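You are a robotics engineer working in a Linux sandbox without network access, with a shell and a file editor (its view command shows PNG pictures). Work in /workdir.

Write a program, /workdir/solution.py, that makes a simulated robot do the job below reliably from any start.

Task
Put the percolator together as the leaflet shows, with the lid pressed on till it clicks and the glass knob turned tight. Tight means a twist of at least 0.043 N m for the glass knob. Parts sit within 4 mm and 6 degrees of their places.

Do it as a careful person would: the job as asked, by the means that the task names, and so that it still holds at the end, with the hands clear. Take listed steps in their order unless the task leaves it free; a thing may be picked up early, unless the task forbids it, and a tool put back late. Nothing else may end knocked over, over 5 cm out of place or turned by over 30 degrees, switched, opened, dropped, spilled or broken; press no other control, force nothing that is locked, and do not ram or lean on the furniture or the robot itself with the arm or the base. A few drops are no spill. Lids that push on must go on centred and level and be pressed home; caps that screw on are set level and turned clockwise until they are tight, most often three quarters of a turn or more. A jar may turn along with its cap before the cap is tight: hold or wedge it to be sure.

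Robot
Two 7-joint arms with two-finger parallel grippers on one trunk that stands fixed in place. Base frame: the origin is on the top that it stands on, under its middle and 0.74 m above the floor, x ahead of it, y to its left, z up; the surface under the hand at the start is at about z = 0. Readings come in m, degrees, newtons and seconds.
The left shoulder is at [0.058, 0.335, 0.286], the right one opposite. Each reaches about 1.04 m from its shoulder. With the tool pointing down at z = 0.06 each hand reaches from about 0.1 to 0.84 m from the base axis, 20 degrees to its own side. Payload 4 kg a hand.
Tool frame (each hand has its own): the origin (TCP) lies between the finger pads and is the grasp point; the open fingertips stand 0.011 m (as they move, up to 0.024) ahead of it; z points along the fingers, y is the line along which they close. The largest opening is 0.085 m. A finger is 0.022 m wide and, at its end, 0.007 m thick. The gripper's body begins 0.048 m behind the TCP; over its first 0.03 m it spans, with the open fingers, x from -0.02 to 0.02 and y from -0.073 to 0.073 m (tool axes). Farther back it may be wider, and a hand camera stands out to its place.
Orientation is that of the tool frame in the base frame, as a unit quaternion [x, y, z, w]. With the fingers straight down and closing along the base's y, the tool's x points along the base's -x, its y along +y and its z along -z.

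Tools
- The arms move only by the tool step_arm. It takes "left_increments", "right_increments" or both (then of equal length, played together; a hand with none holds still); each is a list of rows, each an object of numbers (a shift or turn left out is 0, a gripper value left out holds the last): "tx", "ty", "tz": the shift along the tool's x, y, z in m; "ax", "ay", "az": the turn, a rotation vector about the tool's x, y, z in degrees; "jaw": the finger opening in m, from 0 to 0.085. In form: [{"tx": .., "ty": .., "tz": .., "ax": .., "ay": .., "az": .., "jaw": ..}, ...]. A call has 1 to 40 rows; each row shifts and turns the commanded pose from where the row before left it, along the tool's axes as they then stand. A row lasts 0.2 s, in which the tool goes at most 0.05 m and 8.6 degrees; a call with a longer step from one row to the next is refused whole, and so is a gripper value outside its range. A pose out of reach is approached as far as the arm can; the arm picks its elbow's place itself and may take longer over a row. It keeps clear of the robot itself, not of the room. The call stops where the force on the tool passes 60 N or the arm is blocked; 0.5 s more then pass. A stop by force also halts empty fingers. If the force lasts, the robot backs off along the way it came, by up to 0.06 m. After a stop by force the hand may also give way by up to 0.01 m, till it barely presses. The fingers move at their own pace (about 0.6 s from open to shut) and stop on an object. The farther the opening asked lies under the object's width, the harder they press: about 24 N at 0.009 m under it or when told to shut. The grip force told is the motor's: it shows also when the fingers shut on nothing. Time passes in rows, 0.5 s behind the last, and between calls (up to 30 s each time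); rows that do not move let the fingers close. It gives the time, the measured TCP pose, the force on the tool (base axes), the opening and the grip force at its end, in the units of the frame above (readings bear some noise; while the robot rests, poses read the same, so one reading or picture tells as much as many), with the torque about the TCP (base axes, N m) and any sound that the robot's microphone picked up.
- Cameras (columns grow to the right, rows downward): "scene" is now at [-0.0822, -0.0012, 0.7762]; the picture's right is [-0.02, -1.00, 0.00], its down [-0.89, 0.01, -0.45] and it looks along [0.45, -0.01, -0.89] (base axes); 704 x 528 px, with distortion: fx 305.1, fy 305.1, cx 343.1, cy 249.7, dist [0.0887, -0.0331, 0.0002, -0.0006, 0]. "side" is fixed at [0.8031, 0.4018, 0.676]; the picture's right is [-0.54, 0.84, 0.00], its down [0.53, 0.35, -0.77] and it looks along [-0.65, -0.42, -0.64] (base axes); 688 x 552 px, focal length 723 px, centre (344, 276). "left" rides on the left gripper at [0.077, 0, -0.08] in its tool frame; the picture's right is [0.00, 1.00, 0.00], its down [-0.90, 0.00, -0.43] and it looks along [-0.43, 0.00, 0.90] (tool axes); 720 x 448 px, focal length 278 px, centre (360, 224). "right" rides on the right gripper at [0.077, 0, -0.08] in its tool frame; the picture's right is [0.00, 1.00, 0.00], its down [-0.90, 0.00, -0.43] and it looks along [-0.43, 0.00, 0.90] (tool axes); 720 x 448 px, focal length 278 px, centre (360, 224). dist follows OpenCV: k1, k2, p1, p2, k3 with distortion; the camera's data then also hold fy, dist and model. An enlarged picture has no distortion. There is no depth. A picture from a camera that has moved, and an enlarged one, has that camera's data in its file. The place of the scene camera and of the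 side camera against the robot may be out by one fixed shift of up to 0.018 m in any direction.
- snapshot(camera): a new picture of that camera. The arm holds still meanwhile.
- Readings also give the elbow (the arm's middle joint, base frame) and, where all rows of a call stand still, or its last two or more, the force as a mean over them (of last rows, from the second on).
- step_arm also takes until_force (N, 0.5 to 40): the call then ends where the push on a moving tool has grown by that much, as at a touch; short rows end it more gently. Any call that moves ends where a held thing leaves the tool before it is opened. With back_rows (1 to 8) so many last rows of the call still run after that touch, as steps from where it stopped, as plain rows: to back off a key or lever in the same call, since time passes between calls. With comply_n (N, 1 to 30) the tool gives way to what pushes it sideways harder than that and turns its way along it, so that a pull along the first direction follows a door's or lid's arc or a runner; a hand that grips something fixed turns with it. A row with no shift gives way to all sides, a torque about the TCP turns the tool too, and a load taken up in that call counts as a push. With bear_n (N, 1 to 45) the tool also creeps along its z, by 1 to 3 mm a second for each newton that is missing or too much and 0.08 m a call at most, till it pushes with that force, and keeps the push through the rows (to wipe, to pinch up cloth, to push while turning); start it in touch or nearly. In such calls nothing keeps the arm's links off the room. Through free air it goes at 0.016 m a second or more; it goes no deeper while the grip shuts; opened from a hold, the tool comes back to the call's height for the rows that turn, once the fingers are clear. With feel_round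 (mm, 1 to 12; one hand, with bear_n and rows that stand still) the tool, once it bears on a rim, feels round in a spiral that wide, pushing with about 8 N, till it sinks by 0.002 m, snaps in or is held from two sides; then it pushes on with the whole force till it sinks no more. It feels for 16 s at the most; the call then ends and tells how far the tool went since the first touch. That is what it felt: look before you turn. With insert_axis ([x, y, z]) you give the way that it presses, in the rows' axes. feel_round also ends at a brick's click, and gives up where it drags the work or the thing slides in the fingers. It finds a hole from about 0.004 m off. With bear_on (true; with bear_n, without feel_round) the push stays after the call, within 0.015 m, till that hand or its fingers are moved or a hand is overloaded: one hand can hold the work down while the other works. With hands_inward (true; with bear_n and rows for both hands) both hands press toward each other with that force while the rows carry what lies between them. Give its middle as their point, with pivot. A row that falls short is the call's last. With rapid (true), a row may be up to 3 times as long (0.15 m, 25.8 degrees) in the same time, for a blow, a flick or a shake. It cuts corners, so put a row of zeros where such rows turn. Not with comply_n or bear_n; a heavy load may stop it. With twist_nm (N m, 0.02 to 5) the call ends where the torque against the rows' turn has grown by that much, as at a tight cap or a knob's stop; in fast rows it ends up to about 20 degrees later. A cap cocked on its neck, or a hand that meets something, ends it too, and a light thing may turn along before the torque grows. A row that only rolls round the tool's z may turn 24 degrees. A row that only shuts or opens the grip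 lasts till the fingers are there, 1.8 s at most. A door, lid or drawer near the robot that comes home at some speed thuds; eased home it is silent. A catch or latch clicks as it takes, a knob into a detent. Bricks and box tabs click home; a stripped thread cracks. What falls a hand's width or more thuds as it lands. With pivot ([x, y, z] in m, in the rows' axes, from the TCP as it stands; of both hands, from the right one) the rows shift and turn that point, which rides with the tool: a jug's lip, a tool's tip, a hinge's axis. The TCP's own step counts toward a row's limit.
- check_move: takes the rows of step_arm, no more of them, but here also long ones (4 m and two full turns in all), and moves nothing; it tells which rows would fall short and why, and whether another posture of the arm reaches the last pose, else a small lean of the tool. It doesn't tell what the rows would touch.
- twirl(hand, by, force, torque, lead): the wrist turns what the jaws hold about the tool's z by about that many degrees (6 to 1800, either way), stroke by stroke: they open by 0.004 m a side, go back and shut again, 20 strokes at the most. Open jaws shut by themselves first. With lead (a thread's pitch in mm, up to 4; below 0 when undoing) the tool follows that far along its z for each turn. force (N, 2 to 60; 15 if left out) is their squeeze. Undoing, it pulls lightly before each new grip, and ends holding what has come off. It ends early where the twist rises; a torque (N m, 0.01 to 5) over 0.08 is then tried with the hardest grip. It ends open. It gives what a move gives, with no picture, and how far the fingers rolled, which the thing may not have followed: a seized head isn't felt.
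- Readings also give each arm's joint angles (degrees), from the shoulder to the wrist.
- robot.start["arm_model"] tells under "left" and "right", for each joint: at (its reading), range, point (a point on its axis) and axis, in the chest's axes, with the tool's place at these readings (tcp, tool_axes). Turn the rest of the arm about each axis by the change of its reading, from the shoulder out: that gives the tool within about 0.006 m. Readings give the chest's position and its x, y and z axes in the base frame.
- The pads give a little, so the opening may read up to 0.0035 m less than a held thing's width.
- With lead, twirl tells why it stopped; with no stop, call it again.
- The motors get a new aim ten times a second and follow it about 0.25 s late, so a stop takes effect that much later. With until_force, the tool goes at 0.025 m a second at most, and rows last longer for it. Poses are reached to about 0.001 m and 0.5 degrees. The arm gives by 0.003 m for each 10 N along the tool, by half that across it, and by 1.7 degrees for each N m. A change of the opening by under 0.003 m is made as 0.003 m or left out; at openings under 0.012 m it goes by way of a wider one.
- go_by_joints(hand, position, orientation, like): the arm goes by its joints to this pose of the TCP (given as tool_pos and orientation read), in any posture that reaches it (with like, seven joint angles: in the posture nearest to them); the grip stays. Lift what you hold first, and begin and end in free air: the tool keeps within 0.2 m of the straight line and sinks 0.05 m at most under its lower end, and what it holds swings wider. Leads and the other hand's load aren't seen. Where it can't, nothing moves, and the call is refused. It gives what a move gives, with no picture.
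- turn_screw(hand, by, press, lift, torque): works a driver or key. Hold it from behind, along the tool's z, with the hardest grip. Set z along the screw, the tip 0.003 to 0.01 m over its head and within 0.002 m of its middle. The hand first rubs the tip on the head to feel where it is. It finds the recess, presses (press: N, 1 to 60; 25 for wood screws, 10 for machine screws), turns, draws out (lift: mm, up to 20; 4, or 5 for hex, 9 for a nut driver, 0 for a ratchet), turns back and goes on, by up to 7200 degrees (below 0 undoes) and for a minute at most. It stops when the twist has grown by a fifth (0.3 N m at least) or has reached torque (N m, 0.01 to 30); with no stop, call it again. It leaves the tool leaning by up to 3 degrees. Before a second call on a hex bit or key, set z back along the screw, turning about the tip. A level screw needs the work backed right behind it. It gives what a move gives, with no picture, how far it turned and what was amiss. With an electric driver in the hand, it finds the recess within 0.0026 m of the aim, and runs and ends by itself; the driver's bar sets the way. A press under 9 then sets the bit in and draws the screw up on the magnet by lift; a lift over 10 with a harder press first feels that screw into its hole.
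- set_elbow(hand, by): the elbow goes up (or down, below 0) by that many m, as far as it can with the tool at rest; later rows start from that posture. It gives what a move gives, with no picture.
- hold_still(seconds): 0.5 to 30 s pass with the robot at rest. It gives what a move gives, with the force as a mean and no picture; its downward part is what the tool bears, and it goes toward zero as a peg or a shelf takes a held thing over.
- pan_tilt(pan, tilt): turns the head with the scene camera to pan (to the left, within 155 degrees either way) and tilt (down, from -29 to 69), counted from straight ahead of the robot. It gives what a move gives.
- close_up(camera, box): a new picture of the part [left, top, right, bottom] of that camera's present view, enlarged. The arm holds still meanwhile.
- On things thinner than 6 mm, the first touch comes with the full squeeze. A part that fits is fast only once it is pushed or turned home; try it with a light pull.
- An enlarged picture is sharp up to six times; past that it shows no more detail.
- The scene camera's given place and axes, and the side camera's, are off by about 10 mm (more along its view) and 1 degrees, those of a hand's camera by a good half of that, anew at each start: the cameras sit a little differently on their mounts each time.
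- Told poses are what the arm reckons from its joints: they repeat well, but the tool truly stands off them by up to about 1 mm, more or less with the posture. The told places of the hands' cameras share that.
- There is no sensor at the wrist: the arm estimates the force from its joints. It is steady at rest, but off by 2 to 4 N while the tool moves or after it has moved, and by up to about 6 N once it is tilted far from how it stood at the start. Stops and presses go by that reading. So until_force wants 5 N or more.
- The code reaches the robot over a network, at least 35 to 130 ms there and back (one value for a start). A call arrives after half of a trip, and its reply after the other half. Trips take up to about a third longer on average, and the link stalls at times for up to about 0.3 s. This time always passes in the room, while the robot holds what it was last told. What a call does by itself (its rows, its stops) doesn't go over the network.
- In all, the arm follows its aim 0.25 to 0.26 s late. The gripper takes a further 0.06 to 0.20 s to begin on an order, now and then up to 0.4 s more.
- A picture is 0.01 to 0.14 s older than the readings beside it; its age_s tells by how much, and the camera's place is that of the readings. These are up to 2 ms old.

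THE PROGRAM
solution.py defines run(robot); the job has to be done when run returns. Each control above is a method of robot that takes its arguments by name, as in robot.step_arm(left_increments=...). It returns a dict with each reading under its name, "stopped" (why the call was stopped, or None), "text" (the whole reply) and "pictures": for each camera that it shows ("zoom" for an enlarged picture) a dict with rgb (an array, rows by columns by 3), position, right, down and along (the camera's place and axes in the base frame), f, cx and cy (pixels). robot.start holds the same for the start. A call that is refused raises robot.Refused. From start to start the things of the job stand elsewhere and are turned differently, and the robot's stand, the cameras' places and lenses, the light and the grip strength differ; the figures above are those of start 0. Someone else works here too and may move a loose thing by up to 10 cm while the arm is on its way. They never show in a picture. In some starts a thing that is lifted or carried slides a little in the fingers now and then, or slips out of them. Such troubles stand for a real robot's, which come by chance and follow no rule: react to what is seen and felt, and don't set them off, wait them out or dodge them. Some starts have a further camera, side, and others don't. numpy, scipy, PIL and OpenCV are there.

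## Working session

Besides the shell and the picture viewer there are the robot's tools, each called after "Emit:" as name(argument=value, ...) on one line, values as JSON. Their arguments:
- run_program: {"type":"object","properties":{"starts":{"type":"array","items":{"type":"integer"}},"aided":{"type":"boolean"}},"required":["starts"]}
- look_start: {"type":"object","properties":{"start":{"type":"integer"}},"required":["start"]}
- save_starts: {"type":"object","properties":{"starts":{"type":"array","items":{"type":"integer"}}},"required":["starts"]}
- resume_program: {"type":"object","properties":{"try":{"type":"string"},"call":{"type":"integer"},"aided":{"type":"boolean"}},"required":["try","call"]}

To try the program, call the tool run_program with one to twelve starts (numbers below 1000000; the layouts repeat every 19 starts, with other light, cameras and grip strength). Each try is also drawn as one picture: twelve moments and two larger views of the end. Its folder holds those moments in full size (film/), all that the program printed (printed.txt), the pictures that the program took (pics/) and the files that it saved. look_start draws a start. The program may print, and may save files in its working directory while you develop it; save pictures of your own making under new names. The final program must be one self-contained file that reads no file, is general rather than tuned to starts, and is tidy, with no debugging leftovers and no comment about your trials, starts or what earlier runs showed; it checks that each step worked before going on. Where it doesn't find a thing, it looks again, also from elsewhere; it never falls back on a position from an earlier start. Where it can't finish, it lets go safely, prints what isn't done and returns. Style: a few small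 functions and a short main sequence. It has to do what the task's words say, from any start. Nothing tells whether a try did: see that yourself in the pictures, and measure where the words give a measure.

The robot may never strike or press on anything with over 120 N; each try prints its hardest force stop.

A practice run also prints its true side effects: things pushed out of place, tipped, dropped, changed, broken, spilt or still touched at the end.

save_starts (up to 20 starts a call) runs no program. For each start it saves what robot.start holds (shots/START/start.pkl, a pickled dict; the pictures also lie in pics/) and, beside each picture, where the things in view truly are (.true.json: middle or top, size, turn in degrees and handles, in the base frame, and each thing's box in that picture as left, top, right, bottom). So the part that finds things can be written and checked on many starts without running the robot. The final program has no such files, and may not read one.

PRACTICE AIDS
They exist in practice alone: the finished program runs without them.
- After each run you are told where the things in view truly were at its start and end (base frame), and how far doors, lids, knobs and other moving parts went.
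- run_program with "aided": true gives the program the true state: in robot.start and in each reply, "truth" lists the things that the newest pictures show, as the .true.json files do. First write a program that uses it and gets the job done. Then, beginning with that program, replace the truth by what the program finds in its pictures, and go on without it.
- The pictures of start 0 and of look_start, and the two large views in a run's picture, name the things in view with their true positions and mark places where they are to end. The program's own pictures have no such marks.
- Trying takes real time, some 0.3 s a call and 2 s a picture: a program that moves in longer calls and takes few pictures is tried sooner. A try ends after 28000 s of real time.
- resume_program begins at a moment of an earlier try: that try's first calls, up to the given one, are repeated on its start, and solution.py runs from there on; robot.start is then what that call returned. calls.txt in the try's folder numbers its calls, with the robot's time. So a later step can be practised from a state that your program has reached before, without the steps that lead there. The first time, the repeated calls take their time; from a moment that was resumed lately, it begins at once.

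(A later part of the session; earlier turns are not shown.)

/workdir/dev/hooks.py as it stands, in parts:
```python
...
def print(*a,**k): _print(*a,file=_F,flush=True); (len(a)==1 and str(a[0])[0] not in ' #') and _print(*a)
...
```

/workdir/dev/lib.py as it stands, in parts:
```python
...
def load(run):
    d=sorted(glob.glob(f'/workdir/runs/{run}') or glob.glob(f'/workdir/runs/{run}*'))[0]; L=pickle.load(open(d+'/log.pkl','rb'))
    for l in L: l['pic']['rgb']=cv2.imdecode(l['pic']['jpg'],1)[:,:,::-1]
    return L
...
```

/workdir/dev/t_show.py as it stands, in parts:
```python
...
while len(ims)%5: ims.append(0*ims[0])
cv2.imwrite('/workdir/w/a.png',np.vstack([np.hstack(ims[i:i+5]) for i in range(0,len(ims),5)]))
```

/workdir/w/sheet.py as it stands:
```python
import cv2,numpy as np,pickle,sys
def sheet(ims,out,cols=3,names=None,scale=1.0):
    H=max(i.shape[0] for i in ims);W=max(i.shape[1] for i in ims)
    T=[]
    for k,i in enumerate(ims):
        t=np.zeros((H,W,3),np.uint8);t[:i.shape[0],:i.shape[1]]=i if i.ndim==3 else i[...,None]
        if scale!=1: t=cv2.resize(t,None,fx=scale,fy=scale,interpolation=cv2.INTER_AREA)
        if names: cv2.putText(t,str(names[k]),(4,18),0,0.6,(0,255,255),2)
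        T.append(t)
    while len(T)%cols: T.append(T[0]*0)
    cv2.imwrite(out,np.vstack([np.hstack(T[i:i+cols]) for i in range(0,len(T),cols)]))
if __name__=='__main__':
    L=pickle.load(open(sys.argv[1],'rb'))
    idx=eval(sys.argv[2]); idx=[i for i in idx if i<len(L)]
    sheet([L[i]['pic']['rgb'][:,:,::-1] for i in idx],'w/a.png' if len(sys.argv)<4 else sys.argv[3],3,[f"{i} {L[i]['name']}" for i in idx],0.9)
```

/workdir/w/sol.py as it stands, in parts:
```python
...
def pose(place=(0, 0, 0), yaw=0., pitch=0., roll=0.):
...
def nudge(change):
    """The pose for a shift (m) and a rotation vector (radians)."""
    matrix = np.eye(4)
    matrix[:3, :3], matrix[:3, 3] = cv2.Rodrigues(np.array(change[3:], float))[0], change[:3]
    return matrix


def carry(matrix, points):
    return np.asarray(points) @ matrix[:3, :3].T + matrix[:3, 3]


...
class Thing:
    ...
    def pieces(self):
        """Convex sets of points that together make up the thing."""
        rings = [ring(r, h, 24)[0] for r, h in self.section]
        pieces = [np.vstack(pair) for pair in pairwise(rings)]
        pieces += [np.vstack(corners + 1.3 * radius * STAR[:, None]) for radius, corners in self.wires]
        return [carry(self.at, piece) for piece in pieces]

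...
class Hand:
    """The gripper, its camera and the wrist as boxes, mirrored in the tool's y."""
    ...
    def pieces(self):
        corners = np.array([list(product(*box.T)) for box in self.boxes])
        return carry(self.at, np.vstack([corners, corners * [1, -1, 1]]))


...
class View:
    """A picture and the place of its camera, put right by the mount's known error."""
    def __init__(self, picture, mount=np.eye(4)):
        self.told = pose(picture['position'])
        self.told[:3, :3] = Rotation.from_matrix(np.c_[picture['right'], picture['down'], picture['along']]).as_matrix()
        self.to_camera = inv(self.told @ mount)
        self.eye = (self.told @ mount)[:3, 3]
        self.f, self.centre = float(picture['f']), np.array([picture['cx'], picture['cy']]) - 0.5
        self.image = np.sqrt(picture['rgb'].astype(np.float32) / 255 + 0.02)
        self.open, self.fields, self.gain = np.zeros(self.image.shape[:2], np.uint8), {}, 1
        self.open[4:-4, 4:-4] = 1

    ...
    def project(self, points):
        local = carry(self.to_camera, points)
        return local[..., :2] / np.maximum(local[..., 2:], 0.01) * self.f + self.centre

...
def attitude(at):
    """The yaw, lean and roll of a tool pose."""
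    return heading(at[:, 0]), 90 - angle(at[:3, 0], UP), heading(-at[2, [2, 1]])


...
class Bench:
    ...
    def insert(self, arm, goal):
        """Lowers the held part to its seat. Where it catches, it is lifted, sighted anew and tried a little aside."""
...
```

```bash
cd /workdir && echo == 14; awk '/put_in \(.filter/,/put_in \(.spreader/' runs/023_start14/dev.txt | cut -c1-210;  echo == 18; awk '/put_in \(.spring/,/put_in \(.basket/' runs/023_start18/dev.txt | cut -c1-210; echo == 6; awk '/prepare/,/put_in \(.lid/' runs/023_start6/dev.txt | cut -c1-190
```

```text
== 14
## put_in ('filter',) call 138 t 214 pic 54
 choose[53] right grasp [60.0, -0.0, 1.0] goal [322.0, -89.0, 126.0] [-0.0, 0.0, -0.0] pot True band 0
 inspect[55] filter m0.86 [280.7, 209.4, 7.6] t1.0 err[-0.3, -0.4, -0.4] tt0
 choose[55] right grasp [64.0, -1.0, -1.0] goal [322.0, -89.0, 126.0] [-0.0, 0.0, -0.0] pot True band 0
the filter has moved
## put_in ('filter',) call 152 t 238 pic 57
 choose[56] left grasp [-26.0, -9.0, -1.0] goal [324.0, -90.0, 127.0] [-30.0, -10.0, -0.0] pot True band 0
 inspect[58] filter m0.87 [270.1, 146.8, 7.8] t0.6 err[-1.8, -1.2, -0.2] tt0
 choose[58] left grasp [-38.0, -0.0, -0.0] goal [322.0, -89.0, 126.0] [-30.0, 0.0, -0.0] pot True band 0
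 inspect[60] filter m0.88 [270.4, 147.5, 7.2] t0.2 err[-1.6, -0.6, -0.8] tt0
 choose[60] left grasp [-39.0, -0.0, -0.0] goal [322.0, -89.0, 126.0] [-30.0, 0.0, -0.0] pot True band 0
 grip[61] filter m0.83 [271.0, 147.4, 8.8] t0.3 err[-1.0, -0.5, 0.8] tt0 w 0.0217 off [0.4, -0.7, -0.1]
 check_grip[63] shift [-0.1, 0.3, -0.4] turn 0.3 filter m0.82 [274.8, -61.4, 171.8] t0.5 err[-0.1, -0.4, 0.8] tt0
 sight[63] [322.8, -88.8, 146.0] rel pot [0.9, 0.3] m0.75 err[0.7, -0.9, -0.5] tt0
 lower[63] off [1.4, -0.4, 0.8] foot 96.8 F [1.2, -0.4, -0.4]
 in_place[66] ok rel [0.6, 0.6, 1.6] ev [0.85, 0.8] filter m0.79 [322.5, -88.2, 71.6] t0.5 err[-0.5, -0.1, 1.6] tt0
## put_in ('spreader',) call 184 t 276 pic 67
== 18
## put_in ('spring',) call 80 t 142 pic 36
 choose[35] left grasp [0.0, -0.0, -0.0] goal [242.0, 67.0, 107.0] [-90.0, 0.0, -0.0] pot True band 0
 inspect[37] spring m0.69 [357.9, 318.9, 9.0] t0.0 err[-0.1, -0.1, 0.8] tt0
 choose[37] left grasp [0.0, -0.0, -0.0] goal [242.0, 67.0, 107.0] [-90.0, 0.0, -0.0] pot True band 0
the spring has moved
## put_in ('spring',) call 92 t 159 pic 39
 choose[38] left grasp [45.0, -0.0, 0.0] goal [242.0, 67.0, 107.0] [-90.0, 0.0, -0.0] pot True band 0
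 inspect[40] spring m0.68 [309.7, 342.7, 9.6] t0.0 err[-0.3, -0.3, 1.5] tt0
 choose[40] left grasp [30.0, -10.0, 0.0] goal [242.0, 64.0, 111.0] [-90.0, -10.0, -0.0] pot True band 0
 inspect[42] spring m0.61 [309.8, 342.5, 9.6] t0.0 err[-0.2, -0.5, 1.5] tt0
 choose[42] left grasp [30.0, -10.0, 0.0] goal [242.0, 64.0, 111.0] [-90.0, -10.0, -0.0] pot True band 0
 grip[43] spring m0.58 [309.8, 342.5, 9.6] t0.0 err[-0.2, -0.5, 1.5] tt0 w 0.0139 off [0.3, -0.2, 0.3]
 check_grip[45] shift [0.2, 0.0, 0.2] turn 0.0 spring m0.62 [242.2, 117.9, 171.1] t0.1 err[0.2, -0.1, 0.9] tt0
 sight[46] [242.9, 66.8, 146.0] rel pot [0.1, 0.2] m0.61 err[0.1, 0.1, -0.5] tt0
 lower[46] off [0.6, -0.0, -0.0] foot 80.0 F [-0.3, -0.4, 0.2]
 in_place[49] ok rel [0.2, -0.1, 0.6] ev [0.7, 0.59] spring m0.64 [242.6, 67.2, 48.6] t0.7 err[-0.3, 0.1, 0.4] tt0
## put_in ('basket',) call 126 t 200 pic 50
== 6
## prepare () call 0 t 0 pic 0
 survey[7] 
      leaflet m1.00 [709.2, 373.6, 1.3] t0.7
      pot m0.00 [538.4, 8.4, 6.6] t0.0 err[3.3, -16.6, 6.1] tt0
      fittings m0.84 [538.4, 8.4, 6.6] t0.0
the views of the pot do not agree
## prepare () call 26 t 47 pic 13
 survey[20] 
      leaflet m1.00 [719.1, 373.6, 1.5] t0.7
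      fittings m0.88 [496.1, 61.1, 6.4] t0.0
      pot m0.00 [496.1, 61.1, 6.4] t0.0 err[3.6, -15.6, 5.9] tt0
 calibrate[26] left [-2.0, 6.5, 10.0] [-0.2, 0.39, 0.13] res 1.14 pot m0.00 [492.5, 76.7, 0.0] t0.0 err[-0.0, 0.1, -0.5] tt0
 calibrate[32] right [1.2, 6.5, -1.8] [0.22, 0.33, 0.06] res 0.24 pot m0.00 [492.3, 75.7, 0.0] t0.0 err[-0.2, -0.9, -0.5] tt0
 survey[40] 
      leaflet m1.00 [699.2, 384.7, 1.5] t0.7
      fittings m0.69 [492.3, 75.7, 0.0] t0.0
      pot m0.00 [492.3, 75.7, 0.0] t0.0 err[-0.2, -0.9, -0.5] tt0
      basket m0.80 [309.7, -52.4, 4.8] t0.6 err[0.7, 0.9, -3.2] tt0
      lid m0.67 [859.8, -74.1, 6.1] t0.8 err[6.7, -5.9, -1.9] tt0
      filter m0.86 [193.2, -93.2, 4.1] t0.6 err[0.1, 1.9, -3.9] tt0
      spreader m0.86 [288.6, -38.3, 1.1] t1.2 err[-426.2, 59.6, -6.9] tt0
      stem m0.73 [213.0, 68.5, 3.9] t0.6 err[1.5, 3.1, -4.1] tt0
      knob m0.49 [692.6, 156.0, 30.0] t122.0 err[-0.3, -3.9, 3.7] tt122
      spring m0.60 [364.7, 59.7, 3.6] t0.0 err[3.7, 0.7, -4.6] tt0
 prepare[40] drift [-4.6, 15.0, -6.1]
## put_in ('stem',) call 75 t 113 pic 41
 choose[40] left grasp [-65.0, 1.0, 0.0] goal [492.0, 76.0, 143.0] [-30.0, 0.0, -0.0] pot True band 0
 inspect[42] stem m0.74 [211.0, 66.5, 8.5] t0.2 err[0.0, 0.3, 0.5] tt0
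 choose[42] left grasp [-58.0, -0.0, 0.0] goal [492.0, 76.0, 143.0] [-30.0, 0.0, -0.0] pot True band 0
 grip[43] stem m0.74 [211.0, 66.3, 9.0] t0.2 err[0.1, 0.1, 1.0] tt0 w 0.0087 off [-0.4, 0.1, 0.4]
 check_grip[45] shift [0.3, 0.1, -1.7] turn 0.4 stem m0.71 [449.9, 101.0, 154.3] t0.6 err[1.4, 0.4, 2.3] tt0
 sight[45] [492.4, 76.9, 129.0] rel pot [0.0, -0.0] m0.94 err[-0.1, 0.2, -0.5] tt0
   [94] NOTE ['stopped in row 27 (left hand): the force on the tool changed by as much as was asked; the ']
 lower[45] off [1.4, -0.0, 4.6] foot 6.6 F [-2.4, 0.6, -0.5]
 in_place[48] ok rel [1.0, 0.5, 2.0] ev [0.67, 0.69] stem m0.69 [493.4, 77.4, 6.0] t0.0 err[0.5, 0.4, 2.0] tt0
## put_in ('spring',) call 102 t 167 pic 49
 choose[48] right grasp [165.0, 0.0, 0.0] goal [493.0, 77.0, 107.0] [30.0, 0.0, -0.0] pot True band 0
 inspect[50] spring m0.68 [361.4, 58.3, 11.0] t0.0 err[0.4, -0.7, 2.8] tt0
 choose[50] right grasp [165.0, 0.0, 0.0] goal [493.0, 77.0, 107.0] [30.0, 0.0, -0.0] pot True band 0
 grip[51] spring m0.52 [360.9, 58.2, 9.6] t0.0 err[-0.1, -0.8, 1.5] tt0 w 0.0143 off [0.0, -0.2, -0.0]
 check_grip[53] shift [-0.3, -0.3, 1.0] turn 0.0 spring m0.65 [448.9, 51.6, 169.8] t0.3 err[-0.1, -1.4, 0.6] tt0
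 sight[54] [492.9, 76.2, 146.0] rel pot [0.7, 0.7] m0.73 err[-0.3, -1.2, -0.5] tt0
 lower[54] off [0.9, -0.2, -0.5] foot 73.5 F [1.0, 0.5, 0.5]
 in_place[57] ok rel [2.2, 0.0, 1.5] ev [0.63, 0.57] spring m0.59 [494.2, 75.9, 49.5] t0.5 err[0.2, -0.2, 1.3] tt0
## put_in ('basket',) call 133 t 218 pic 58
 choose[57] right grasp [52.0, 0.0, -0.0] goal [492.0, 76.0, 115.0] [30.0, 0.0, -0.0] pot True band 0
 inspect[59] basket m0.82 [308.9, -54.3, 7.8] t0.4 err[-0.1, -1.4, -0.2] tt0
 choose[59] right grasp [54.0, 0.0, 0.0] goal [492.0, 76.0, 115.0] [30.0, 0.0, -0.0] pot True band 0
 grip[60] basket m0.78 [309.1, -54.4, 8.5] t0.3 err[0.0, -1.3, 0.5] tt0 w 0.0137 off [0.0, -0.0, -0.1]
   [145] NOTE ['stopped in row 5 (right hand): the held thing left the tool; the commanded pose is now the']
the basket left the fingers
## put_in ('basket',) call 149 t 236 pic 61
 in_place[63] NO rel [4.1, 3.0, -1.7] ev [0.03, -0.01] basket m0.10 [496.6, 78.5, 64.3] t0.8 err[188.2, 130.6, 56.3] tt0
 survey[70] 
      leaflet m1.00 [699.1, 384.8, 1.5] t0.7
      fittings m0.66 [492.1, 75.6, 0.0] t0.0
      pot m0.00 [492.1, 75.6, 0.0] t0.0 err[-0.4, -1.0, -0.5] tt0
      basket m0.80 [308.5, -51.8, 5.2] t0.6 err[0.5, 0.5, -2.8] tt0
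      lid m0.66 [859.6, -74.1, 6.2] t0.8 err[6.5, -5.9, -1.8] tt0
      filter m0.86 [193.2, -93.2, 4.2] t0.6 err[0.1, 1.9, -3.8] tt0
      spreader m0.85 [286.7, -37.7, 3.5] t1.7 err[-428.1, 60.3, -4.5] tt0
      knob m0.55 [701.1, 144.2, 28.3] t122.0 err[1.8, -5.4, 2.0] tt122
 choose[70] right grasp [42.0, -0.0, -1.0] goal [492.0, 76.0, 115.0] [30.0, 0.0, -0.0] pot True band 0
 inspect[72] basket m0.80 [307.9, -53.9, 7.5] t0.3 err[-0.2, -1.9, -0.5] tt0
 choose[72] right grasp [49.0, 0.0, -0.0] goal [492.0, 76.0, 115.0] [30.0, 0.0, -0.0] pot True band 0
 grip[73] basket m0.79 [308.1, -53.9, 8.1] t0.4 err[-0.0, -1.8, 0.1] tt0 w 0.0132 off [0.4, 0.5, 0.2]
 check_grip[75] shift [0.3, 0.2, -1.4] turn 0.2 basket m0.85 [440.5, 45.9, 171.6] t0.0 err[0.5, -1.1, 0.6] tt0
 sight[76] [493.7, 76.0, 146.0] rel pot [1.4, 0.5] m0.67 err[-0.2, -1.1, -0.5] tt0
 lower[76] off [1.5, 0.3, 3.3] foot 67.3 F [-0.8, -0.5, 8.2]
 in_place[79] ok rel [1.8, 0.8, 0.9] ev [0.81, 0.87] basket m0.82 [494.1, 76.4, 66.9] t0.1 err[0.0, -0.6, 0.9] tt0
## put_in ('filter',) call 191 t 313 pic 80
 choose[79] right grasp [62.0, -2.0, 0.0] goal [492.0, 76.0, 126.0] [30.0, 0.0, -0.0] pot True band 0
 inspect[81] filter m0.87 [193.3, -96.4, 7.4] t0.3 err[0.3, -1.4, -0.6] tt0
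 choose[81] left grasp [-68.0, -0.0, -0.0] goal [492.0, 76.0, 126.0] [30.0, 0.0, -0.0] pot True band 0
 inspect[83] filter m0.90 [193.1, -94.6, 6.9] t0.2 err[0.1, 0.4, -1.1] tt0
 choose[83] left grasp [-72.0, 0.0, -0.0] goal [492.0, 76.0, 126.0] [30.0, 0.0, -0.0] pot True band 0
 grip[84] filter m0.87 [193.1, -94.7, 7.1] t0.3 err[0.1, 0.2, -0.9] tt0 w 0.0207 off [0.4, 0.4, 0.1]
 check_grip[86] shift [0.5, -0.8, -2.5] turn 0.1 filter m0.83 [444.2, 48.6, 172.8] t0.3 err[0.3, -0.4, 0.8] tt0
 sight[86] [494.3, 77.5, 146.0] rel pot [1.8, 0.9] m0.76 err[-0.1, -0.1, -0.5] tt0
 lower[86] off [-0.2, 0.1, 0.2] foot 96.2 F [-0.6, -1.0, 0.0]
 in_place[89] ok rel [1.9, 0.2, 1.3] ev [0.81, 0.83] filter m0.81 [494.3, 77.1, 71.3] t0.4 err[0.3, 0.1, 1.3] tt0
## put_in ('spreader',) call 225 t 360 pic 90
 choose[89] left grasp [-59.0, -0.0, -2.0] goal [492.0, 77.0, 144.0] [-30.0, 0.0, -0.0] pot True band 0
the spreader is not where it was seen
## put_in ('spreader',) call 233 t 371 pic 94
 survey[100] 
      leaflet m1.00 [699.5, 384.8, 1.6] t0.7
      fittings m0.56 [492.4, 76.9, 0.0] t0.0
      pot m0.00 [492.4, 76.9, 0.0] t0.0 err[-0.1, 0.2, -0.5] tt0
      lid m0.67 [859.5, -74.0, 6.3] t0.8 err[6.4, -5.9, -1.7] tt0
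      spreader m0.66 [724.3, -103.5, 1.5] t1.1 err[9.1, -5.4, -6.5] tt0
      knob m0.55 [701.5, 144.4, 27.6] t122.0 err[2.2, -5.2, 1.3] tt122
 choose[100] right grasp [17.0, 1.0, -1.0] goal [492.0, 77.0, 144.0] [30.0, 0.0, -0.0] pot True band 0
 inspect[102] spreader m0.76 [714.2, -98.9, 7.5] t0.2 err[-0.8, -0.9, -0.5] tt0
 choose[102] right grasp [16.0, -0.0, -0.0] goal [492.0, 77.0, 144.0] [30.0, 0.0, -0.0] pot True band 0
 grip[103] spreader m0.72 [714.3, -98.7, 8.1] t0.1 err[-0.7, -0.7, 0.1] tt0 w 0.0179 off [0.1, 0.2, -0.6]
 check_grip[105] shift [0.7, -0.5, -1.0] turn 0.1 spreader m0.82 [439.6, 47.1, 171.7] t0.2 err[-0.4, -0.9, 0.7] tt0
 sight[106] [493.4, 76.3, 146.0] rel pot [1.4, 0.6] m0.82 err[-0.5, -1.0, -0.5] tt0
 lower[106] off [-0.6, -0.1, 2.7] foot 116.7 F [-1.0, -0.4, 6.2]
 in_place[109] ok rel [0.7, 0.2, 0.8] ev [0.79, 0.78] spreader m0.84 [493.2, 75.8, 116.8] t0.2 err[0.2, -1.2, 0.8] tt0
## put_in ('lid',) call 270 t 427 pic 110
```

```bash
cd /workdir/dev && cat t_show.py; cat > /tmp/v.py <<'EOF'
import sys; sys.path.insert(0,'/workdir/dev')
from lib import *
ims=[]
for run,idx in (('023_start17',[36,37,38,49,50]),('023_start10',[36,37,38,44])):
    L=load(run)
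    for i in idx:
        im=L[i]['pic']['rgb'][:,:,::-1].copy(); im=cv2.resize(im,(540,336)); cv2.putText(im,f'{run} {i} {L[i]["name"]}',(5,20),0,.6,(0,0,255),2); ims.append(im)
cv2.imwrite('/workdir/w/a.png',np.vstack([np.hstack(ims[k:k+3]) for k in (0,3,6)]))
EOF
python3 /tmp/v.py; grep -h -A12 'parts board' /workdir/shots/17/pics/000_scene.true.json | head -40
```

```text
from lib import *
# usage: run name idx...   crops round the true place
L=load(sys.argv[1]); name=sys.argv[2]; ims=[]
for i in eval(sys.argv[3]):
    l=L[i]; t=truth(l,name); v=view(l)
    if not t: print(i,'no truth'); continue
    c=np.array(t['centre']); print(i,l['cam'],l['name'],t['centre'],t['yaw'],t['tilt'],'px',round(v.pixel(c)*1e3,3),'in view',v.shows(c[None]),v.project(c).round())
    im=crop(v,[],c,Thing(name).size*2,330); cv2.putText(im,str(i),(5,20),0,.7,(0,0,255),2); ims.append(im)
while len(ims)%5: ims.append(0*ims[0])
cv2.imwrite('/workdir/w/a.png',np.vstack([np.hstack(ims[i:i+5]) for i in range(0,len(ims),5)]))
{"time_s": 0.0, "things": [{"name": "percolator pot", "centre": [0.379, 0.046, 0.065], "size": [0.184, 0.113, 0.129], "yaw": -173.0, "tilt": 0, "foot_top_z": [0.0, 0.129], "box": [325, 192, 365, 264]}, {"name": "pump stem", "centre": [0.348, 0.356, 0.079], "size": [0.054, 0.054, 0.142], "yaw": -77.0, "tilt": 0, "foot_top_z": [0.008, 0.15], "box": [221, 211, 249, 249]}, {"name": "basket spring", "centre": [0.379, 0.151, 0.009], "size": [0.015, 0.014, 0.018], "yaw": -57.0, "tilt": 0, "foot_top_z": [0.0, 0.018], "box": [308, 236, 313, 242]}, {"name": "coffee basket", "centre": [0.297, 0.22, 0.033], "size": [0.086, 0.086, 0.05], "yaw": -70.0, "tilt": 0, "foot_top_z": [0.008, 0.058], "box": [262, 240, 296, 274]}, {"name": "filter disc", "centre": [0.255, 0.363, 0.016], "size": [0.075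, 0.075, 0.016], "yaw": -88.0, "tilt": 0, "foot_top_z": [0.008, 0.024], "box": [213, 257, 241, 282]}, {"name": "spreader plate", "centre": [0.261, -0.164, 0.015], "size": [0.089, 0.089, 0.014], "yaw": 86.0, "tilt": 0, "foot_top_z": [0.008, 0.022], "box": [401, 274, 434, 304]}, {"name": "percolator lid", "centre": [0.443, -0.289, 0.021], "size": [0.107, 0.107, 0.028], "yaw": -88.0, "tilt": 8, "foot_top_z": [-0.001, 0.043], "box": [443, 221, 482, 250]}, {"name": "glass knob", "centre": [0.239, -0.319, 0.024], "size": [0.034, 0.034, 0.031], "yaw": 41.0, "tilt": 0, "foot_top_z": [0.008, 0.039], "box": [473, 293, 489, 308]}, {"name": "percolator parts board", "centre": [0.312, 0.303, 0.01], "size": [0.25, 0.245, 0.019], "yaw": -88.0, "tilt": 0, "foot_top_z": [0.0, 0.019], "box": [198, 216, 303, 299]}, {"name": "percolator lid board", "centre": [0.308, -0.226, 0.004], "size": [0.25, 0.245, 0.008], "yaw": -87.0, "tilt": 0, "foot_top_z": [0.0, 0.008], "box": [394, 235, 495, 323]}, {"name": "percolator leaflet", "centre": [0.616, 0.046, 0.133], "size": [0.42, 0.193, 0.265], "yaw": -88.0, "tilt": 0, "foot_top_z": [0.0, 0.265], "box": [279, 93, 428, 211]}]}
```

View /workdir/w/a.png

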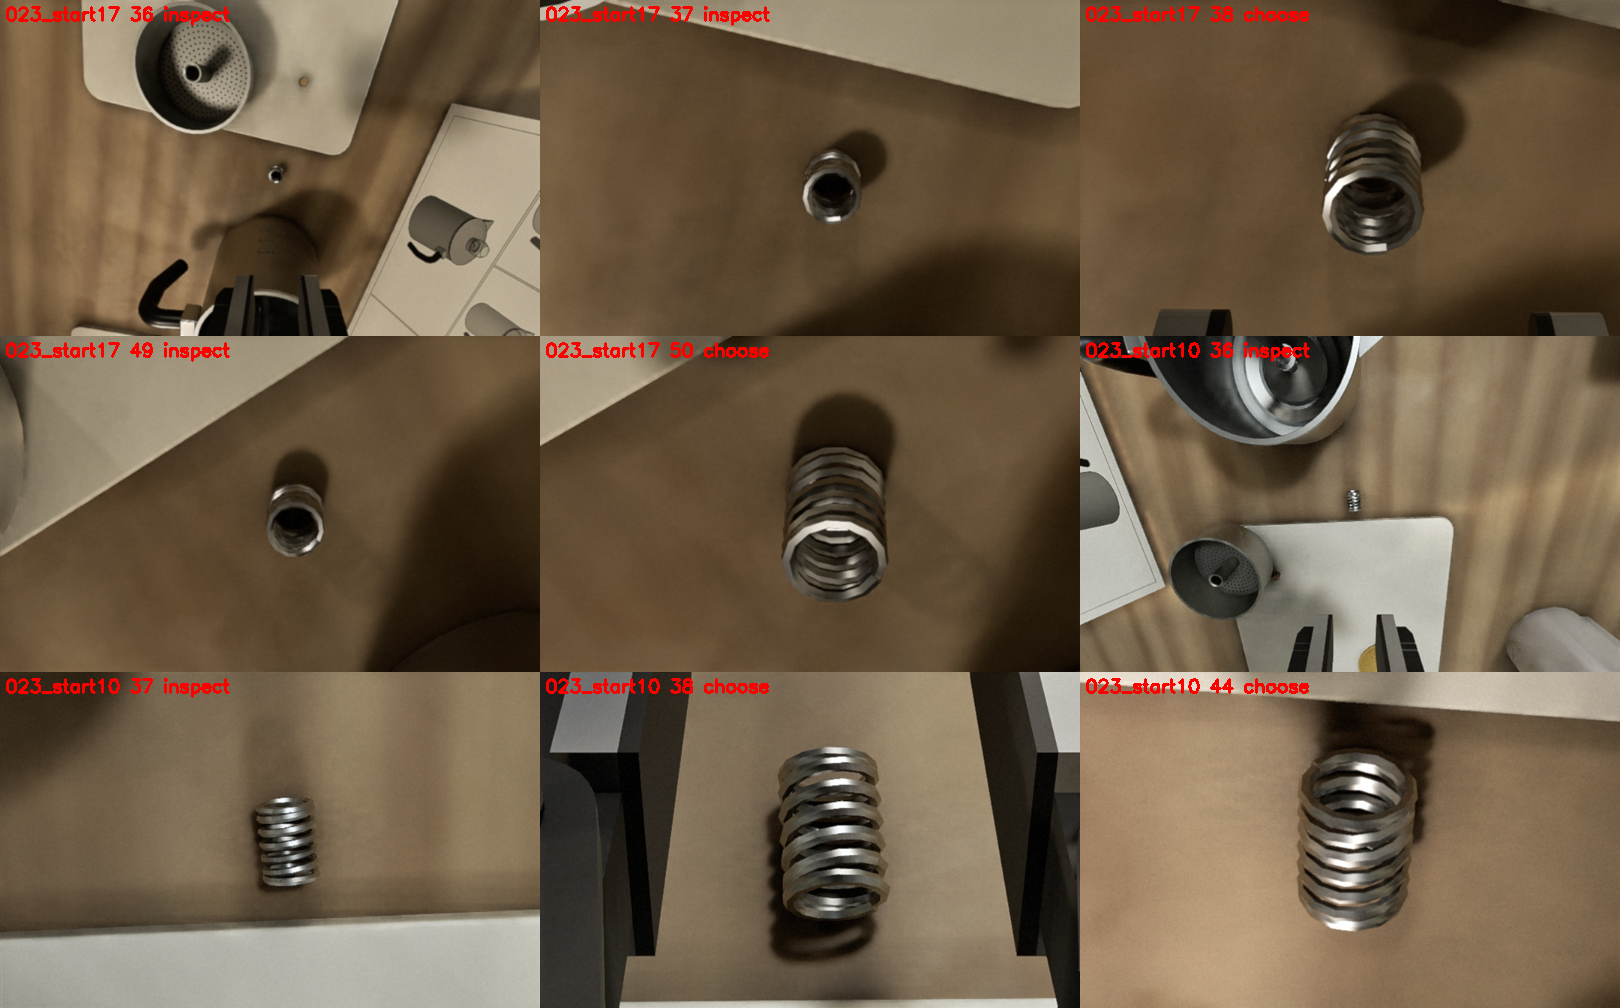

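```bash
cd /workdir && ls runs/023_start17 runs/023_start17/film; sed -n '86,91p' runs/023_start17/calls.txt | cut -c1-400; cat > /tmp/v.py <<'EOF'
import sys; sys.path.insert(0,'/workdir/dev')
from lib import *
S=pickle.load(open('/workdir/shots/17/start.pkl','rb'))
M=S['arm_model']
def fk(h,j):
    m=M[h]; T=np.eye(4)
    for k,J in enumerate(m['joints']):
        p=np.array(J['point']); T=T@pose(p)@nudge([0,0,0,*np.radians(j[k]-J['at'])*np.array(J['axis'])])@pose(-p)
        if k==2: e=carry(T,m['joints'][3]['point'])
    return carry(T,m['tcp'])+[0,0,0.2858], e+[0,0,0.2858]
print(M['left'].keys())
for run,h,rng in (('023_start17','left',range(82,92)),('023_start10','left',range(83,93))):
    J=np.load(f'/workdir/runs/{run}/joints.npy'); print(run,len(J))
    for i in range(30,len(J)):
        for h,j in (('left',J[i,:7]),('right',J[i,7:])):
            t,e=fk(h,j)
            if t[2]<0.07 and abs(t[1]-0.15)<0.02 and i<110: print(i,h,t.round(4),e.round(3))
EOF
python3 /tmp/v.py
```

```text
runs/023_start17:
calls.txt
dev.txt
film
film.png
joints.npy
log.pkl
pics
printed.txt
solution.py
states.pkl

runs/023_start17/film:
00_0s.png
01_23s.png
02_50s.png
03_96s.png
04_125s.png
05_165s.png
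06_212s.png
07_270s.png
08_337s.png
09_438s.png
10_543s.png
11_643s.png
86 146.5 s step_arm
87 146.6 s close_up
88 147.6 s step_arm
89 149.2 s step_arm
90 150.1 s step_arm
91 151.6 s step_arm
dict_keys(['at', 'range', 'point', 'axis', 'slides', 'tcp', 'tool_axes'])
023_start17 245Traceback (most recent call last):
  File "/tmp/v.py", line 16, in <module>
    t,e=fk(h,j)
        ~~^^^^^
  File "/tmp/v.py", line 7, in fk
    for k,J in enumerate(m['joints']):
                         ~^^^^^^^^^^
KeyError: 'joints'
```

```bash
cd /workdir && cat > dev/fk.py <<'EOF'
from lib import *
M=pickle.load(open('/workdir/shots/17/start.pkl','rb'))['arm_model']
def fk(h,j):
    m=M[h]; T=np.eye(4)
    for k in range(7):
        p=np.array(m['point'][k]); T=T@pose(p)@nudge([0,0,0,*np.radians(j[k]-m['at'][k])*np.array(m['axis'][k])])@pose(-p)
        if k==2: e=carry(T,m['point'][3])
    A=pose(carry(T,m['tcp'])+[0,0,0.2858]); A[:3,:3]=T[:3,:3]@np.array(m['tool_axes']).T
    return A, e+[0,0,0.2858]
EOF
cat > /tmp/v.py <<'EOF'
import sys; sys.path.insert(0,'/workdir/dev')
from fk import *
for run in ('023_start17','023_start10'):
    J=np.load(f'/workdir/runs/{run}/joints.npy'); print(run,len(J))
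    for i in range(30,len(J)):
        for h,j in (('left',J[i,:7]),('right',J[i,7:])):
            t,e=fk(h,j)
            if t[2,3]<0.06 and abs(t[1,3]-0.15)<0.03 and i<100: print(i,h,t[:3,3].round(4),np.round(attitude(t)),e.round(3))
EOF
python3 /tmp/v.py; cat runs/023_start17/printed.txt | head
```

```text
023_start17 245
44 left [0.3798 0.1512 0.0546] [105.   0.  -0.] [0.232 0.182 0.64 ]
45 left [0.3788 0.1516 0.0442] [105.  -0.  -0.] [0.24  0.181 0.636]
46 left [0.3783 0.1517 0.0443] [105.  -0.  -0.] [0.24  0.181 0.636]
54 right [0.3788 0.1516 0.0518] [105.  -0.   0.] [ 0.306 -0.098  0.537]
55 right [0.3795 0.1516 0.0447] [105.  -0.  -0.] [ 0.306 -0.095  0.534]
56 right [0.3798 0.1513 0.0449] [105.  -0.   0.] [ 0.308 -0.096  0.533]
63 left [0.3786 0.1511 0.0534] [105.   0.   0.] [0.274 0.256 0.64 ]
64 left [0.379  0.1523 0.0445] [105.  -0.   0.] [0.28  0.252 0.636]
65 left [0.3785 0.1525 0.0442] [105.  -0.   0.] [0.28  0.252 0.636]
72 right [0.3804 0.1515 0.0534] [105.   0.  -0.] [ 0.306 -0.1    0.538]
73 right [0.3801 0.1511 0.0443] [105.  -0.  -0.] [ 0.307 -0.096  0.533]
74 right [0.38   0.1505 0.0443] [105.  -0.  -0.] [ 0.307 -0.096  0.533]
82 left [0.3803 0.1538 0.0504] [ 60. -10.  -0.] [0.282 0.263 0.637]
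83 left [0.3805 0.1539 0.0292] [ 60. -10.  -0.] [0.3   0.26  0.624]
84 left [0.3802 0.1533 0.0295] [ 60. -10.  -0.] [0.301 0.263 0.624]
023_start10 295
45 left [0.2874 0.1689 0.038 ] [-85.  70.  -0.] [0.228 0.714 0.324]
46 left [0.2865 0.1682 0.0282] [-85.  69.   0.] [0.221 0.718 0.308]
47 left [0.286  0.168  0.0286] [-85.  70.  -0.] [0.221 0.718 0.306]
57 left [0.2883 0.1686 0.0415] [-89.  70.  -0.] [0.263 0.691 0.36 ]
58 left [0.2879 0.1674 0.0287] [-90.  70.  -0.] [0.254 0.7   0.333]
59 left [0.2886 0.1679 0.0285] [-90.  70.  -0.] [0.254 0.701 0.332]
70 right [0.2874 0.1569 0.0493] [ 95. -20.   0.] [ 0.243 -0.011  0.49 ]
71 right [0.2865 0.1561 0.0278] [ 95. -20.   0.] [ 0.245 -0.006  0.48 ]
72 right [0.2866 0.1559 0.029 ] [ 95. -20.   0.] [ 0.245 -0.006  0.481]
the fingers met something beside the spring
the fingers met something beside the spring
the fingers met something beside the spring
the fingers met something beside the spring
The percolator is together.
```

View /workdir/runs/023_start17/film.png

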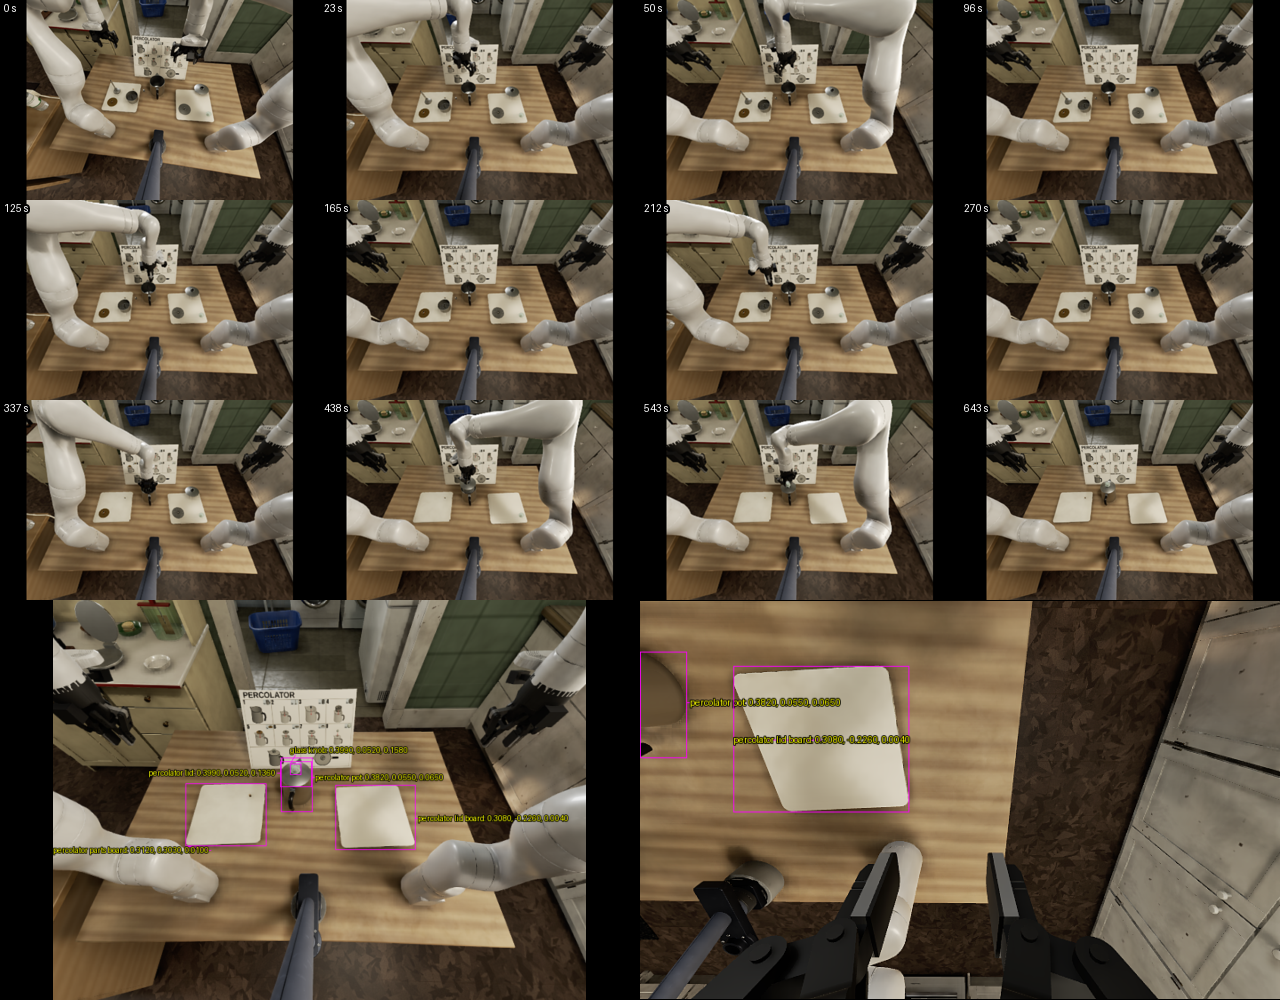

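```bash
cd /workdir && cat > /tmp/v.py <<'EOF'
import sys; sys.path.insert(0,'/workdir/dev')
from lib import *
L=load('023_start17'); ims=[]
idx=[i for i,l in enumerate(L) if l['cam']=='scene' and 'knob' in l['done']]
print(idx)
for i in idx[:9:2]+idx[-1:]:
    l=L[i]; v=View(l['pic']); at,op,m,h=min(l['arms'].values(),key=lambda a:a[0][2,3])
    im=l['pic']['rgb'][:,:,::-1].copy(); im=(255*(im/255)**.55).astype(np.uint8)
    for piece in Hand(at,op).pieces():
        cv2.polylines(im,[cv2.convexHull(v.project(piece+[0,0,0]).astype(np.int32))],True,(0,0,255),1)
    cv2.putText(im,str(np.round(attitude(at))),(5,20),0,.6,(0,255,255),2); ims.append(im)
cv2.imwrite('/workdir/w/a.png',np.vstack([np.hstack(ims[k:k+3]) for k in (0,3)]))
EOF
python3 /tmp/v.py; ls shots/*/pics/*side.png | head -30
```

```text
[106, 108, 110, 112, 114, 116, 118, 120, 122, 124, 126, 128, 130, 132, 134, 136, 138, 140, 142, 144, 146, 148, 153]
shots/0/pics/000_side.png
shots/1/pics/000_side.png
shots/10/pics/000_side.png
shots/11/pics/000_side.png
shots/12/pics/000_side.png
shots/13/pics/000_side.png
shots/14/pics/000_side.png
shots/15/pics/000_side.png
shots/16/pics/000_side.png
shots/17/pics/000_side.png
shots/18/pics/000_side.png
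shots/19/pics/000_side.png
shots/2/pics/000_side.png
shots/20/pics/000_side.png
shots/21/pics/000_side.png
shots/22/pics/000_side.png
shots/23/pics/000_side.png
shots/24/pics/000_side.png
shots/25/pics/000_side.png
shots/26/pics/000_side.png
shots/27/pics/000_side.png
shots/28/pics/000_side.png
shots/29/pics/000_side.png
shots/3/pics/000_side.png
shots/30/pics/000_side.png
shots/31/pics/000_side.png
shots/32/pics/000_side.png
shots/33/pics/000_side.png
shots/34/pics/000_side.png
shots/35/pics/000_side.png
```

View /workdir/w/a.png

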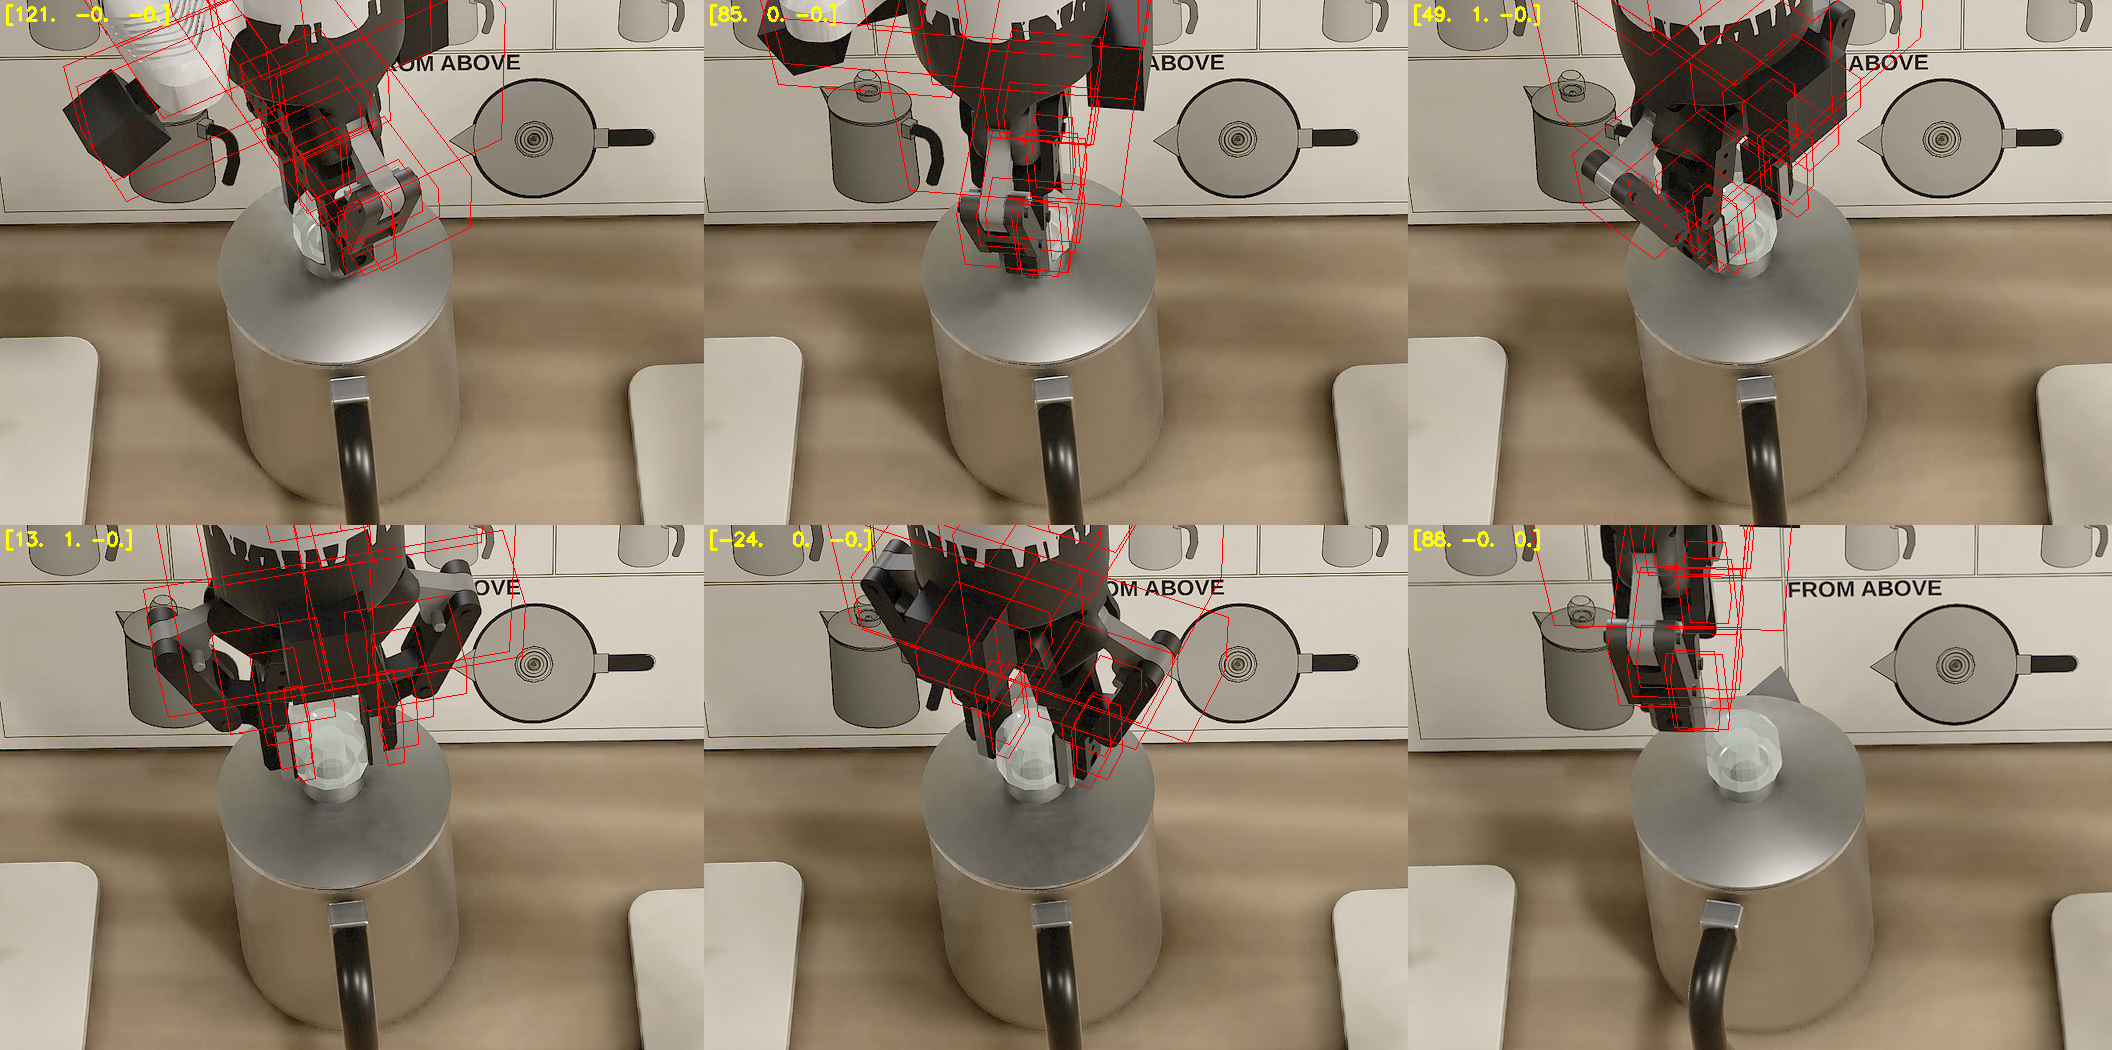

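```bash
cd /workdir && cat > /tmp/v.py <<'EOF'
import sys; sys.path.insert(0,'/workdir/dev')
from lib import *
ims=[]
for run,sel in (('023_start17',[1,2,3,4,6]),('023_start18',[1,3,5,7]),):
  L=load(run); S=pickle.load(open(f'/workdir/runs/{run}/states.pkl','rb')); drift=S[max(S)]['drift']
  idx=[i for i,l in enumerate(L) if l['cam']=='scene' and 'knob' in l['done']]
  for i in [idx[k] for k in sel]:
    l=L[i]; v=View({**l['pic'],'position':l['pic']['position']+drift}); at,op,m,h=min(l['arms'].values(),key=lambda a:a[0][2,3])
    im=l['pic']['rgb'][:,:,::-1].copy(); im=(255*(im/255)**.45).astype(np.uint8)
    for box,col in (([(-58,-18,-125),(-36,18,-85)],(0,0,255)),([(58,-18,-112),(98,18,-84)],(0,255,0))):
        C=np.array(list(product(*np.array(box).T)))/1e3; P=v.project(carry(at,C))
        for a in range(8):
            for b in range(a):
                if bin(a^b).count('1')==1: cv2.line(im,tuple(P[a].round().astype(int).tolist()),tuple(P[b].round().astype(int).tolist()),col,1)
    im=im[:330]
    cv2.putText(im,str(np.round(attitude(at))),(5,320),0,.6,(0,255,255),2); ims.append(cv2.resize(im,(680,320)))
cv2.imwrite('/workdir/w/a.png',np.vstack([np.hstack(ims[k:k+3]) for k in (0,3,6)]))
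EOF
python3 /tmp/v.py
```

```text
(no output)
```

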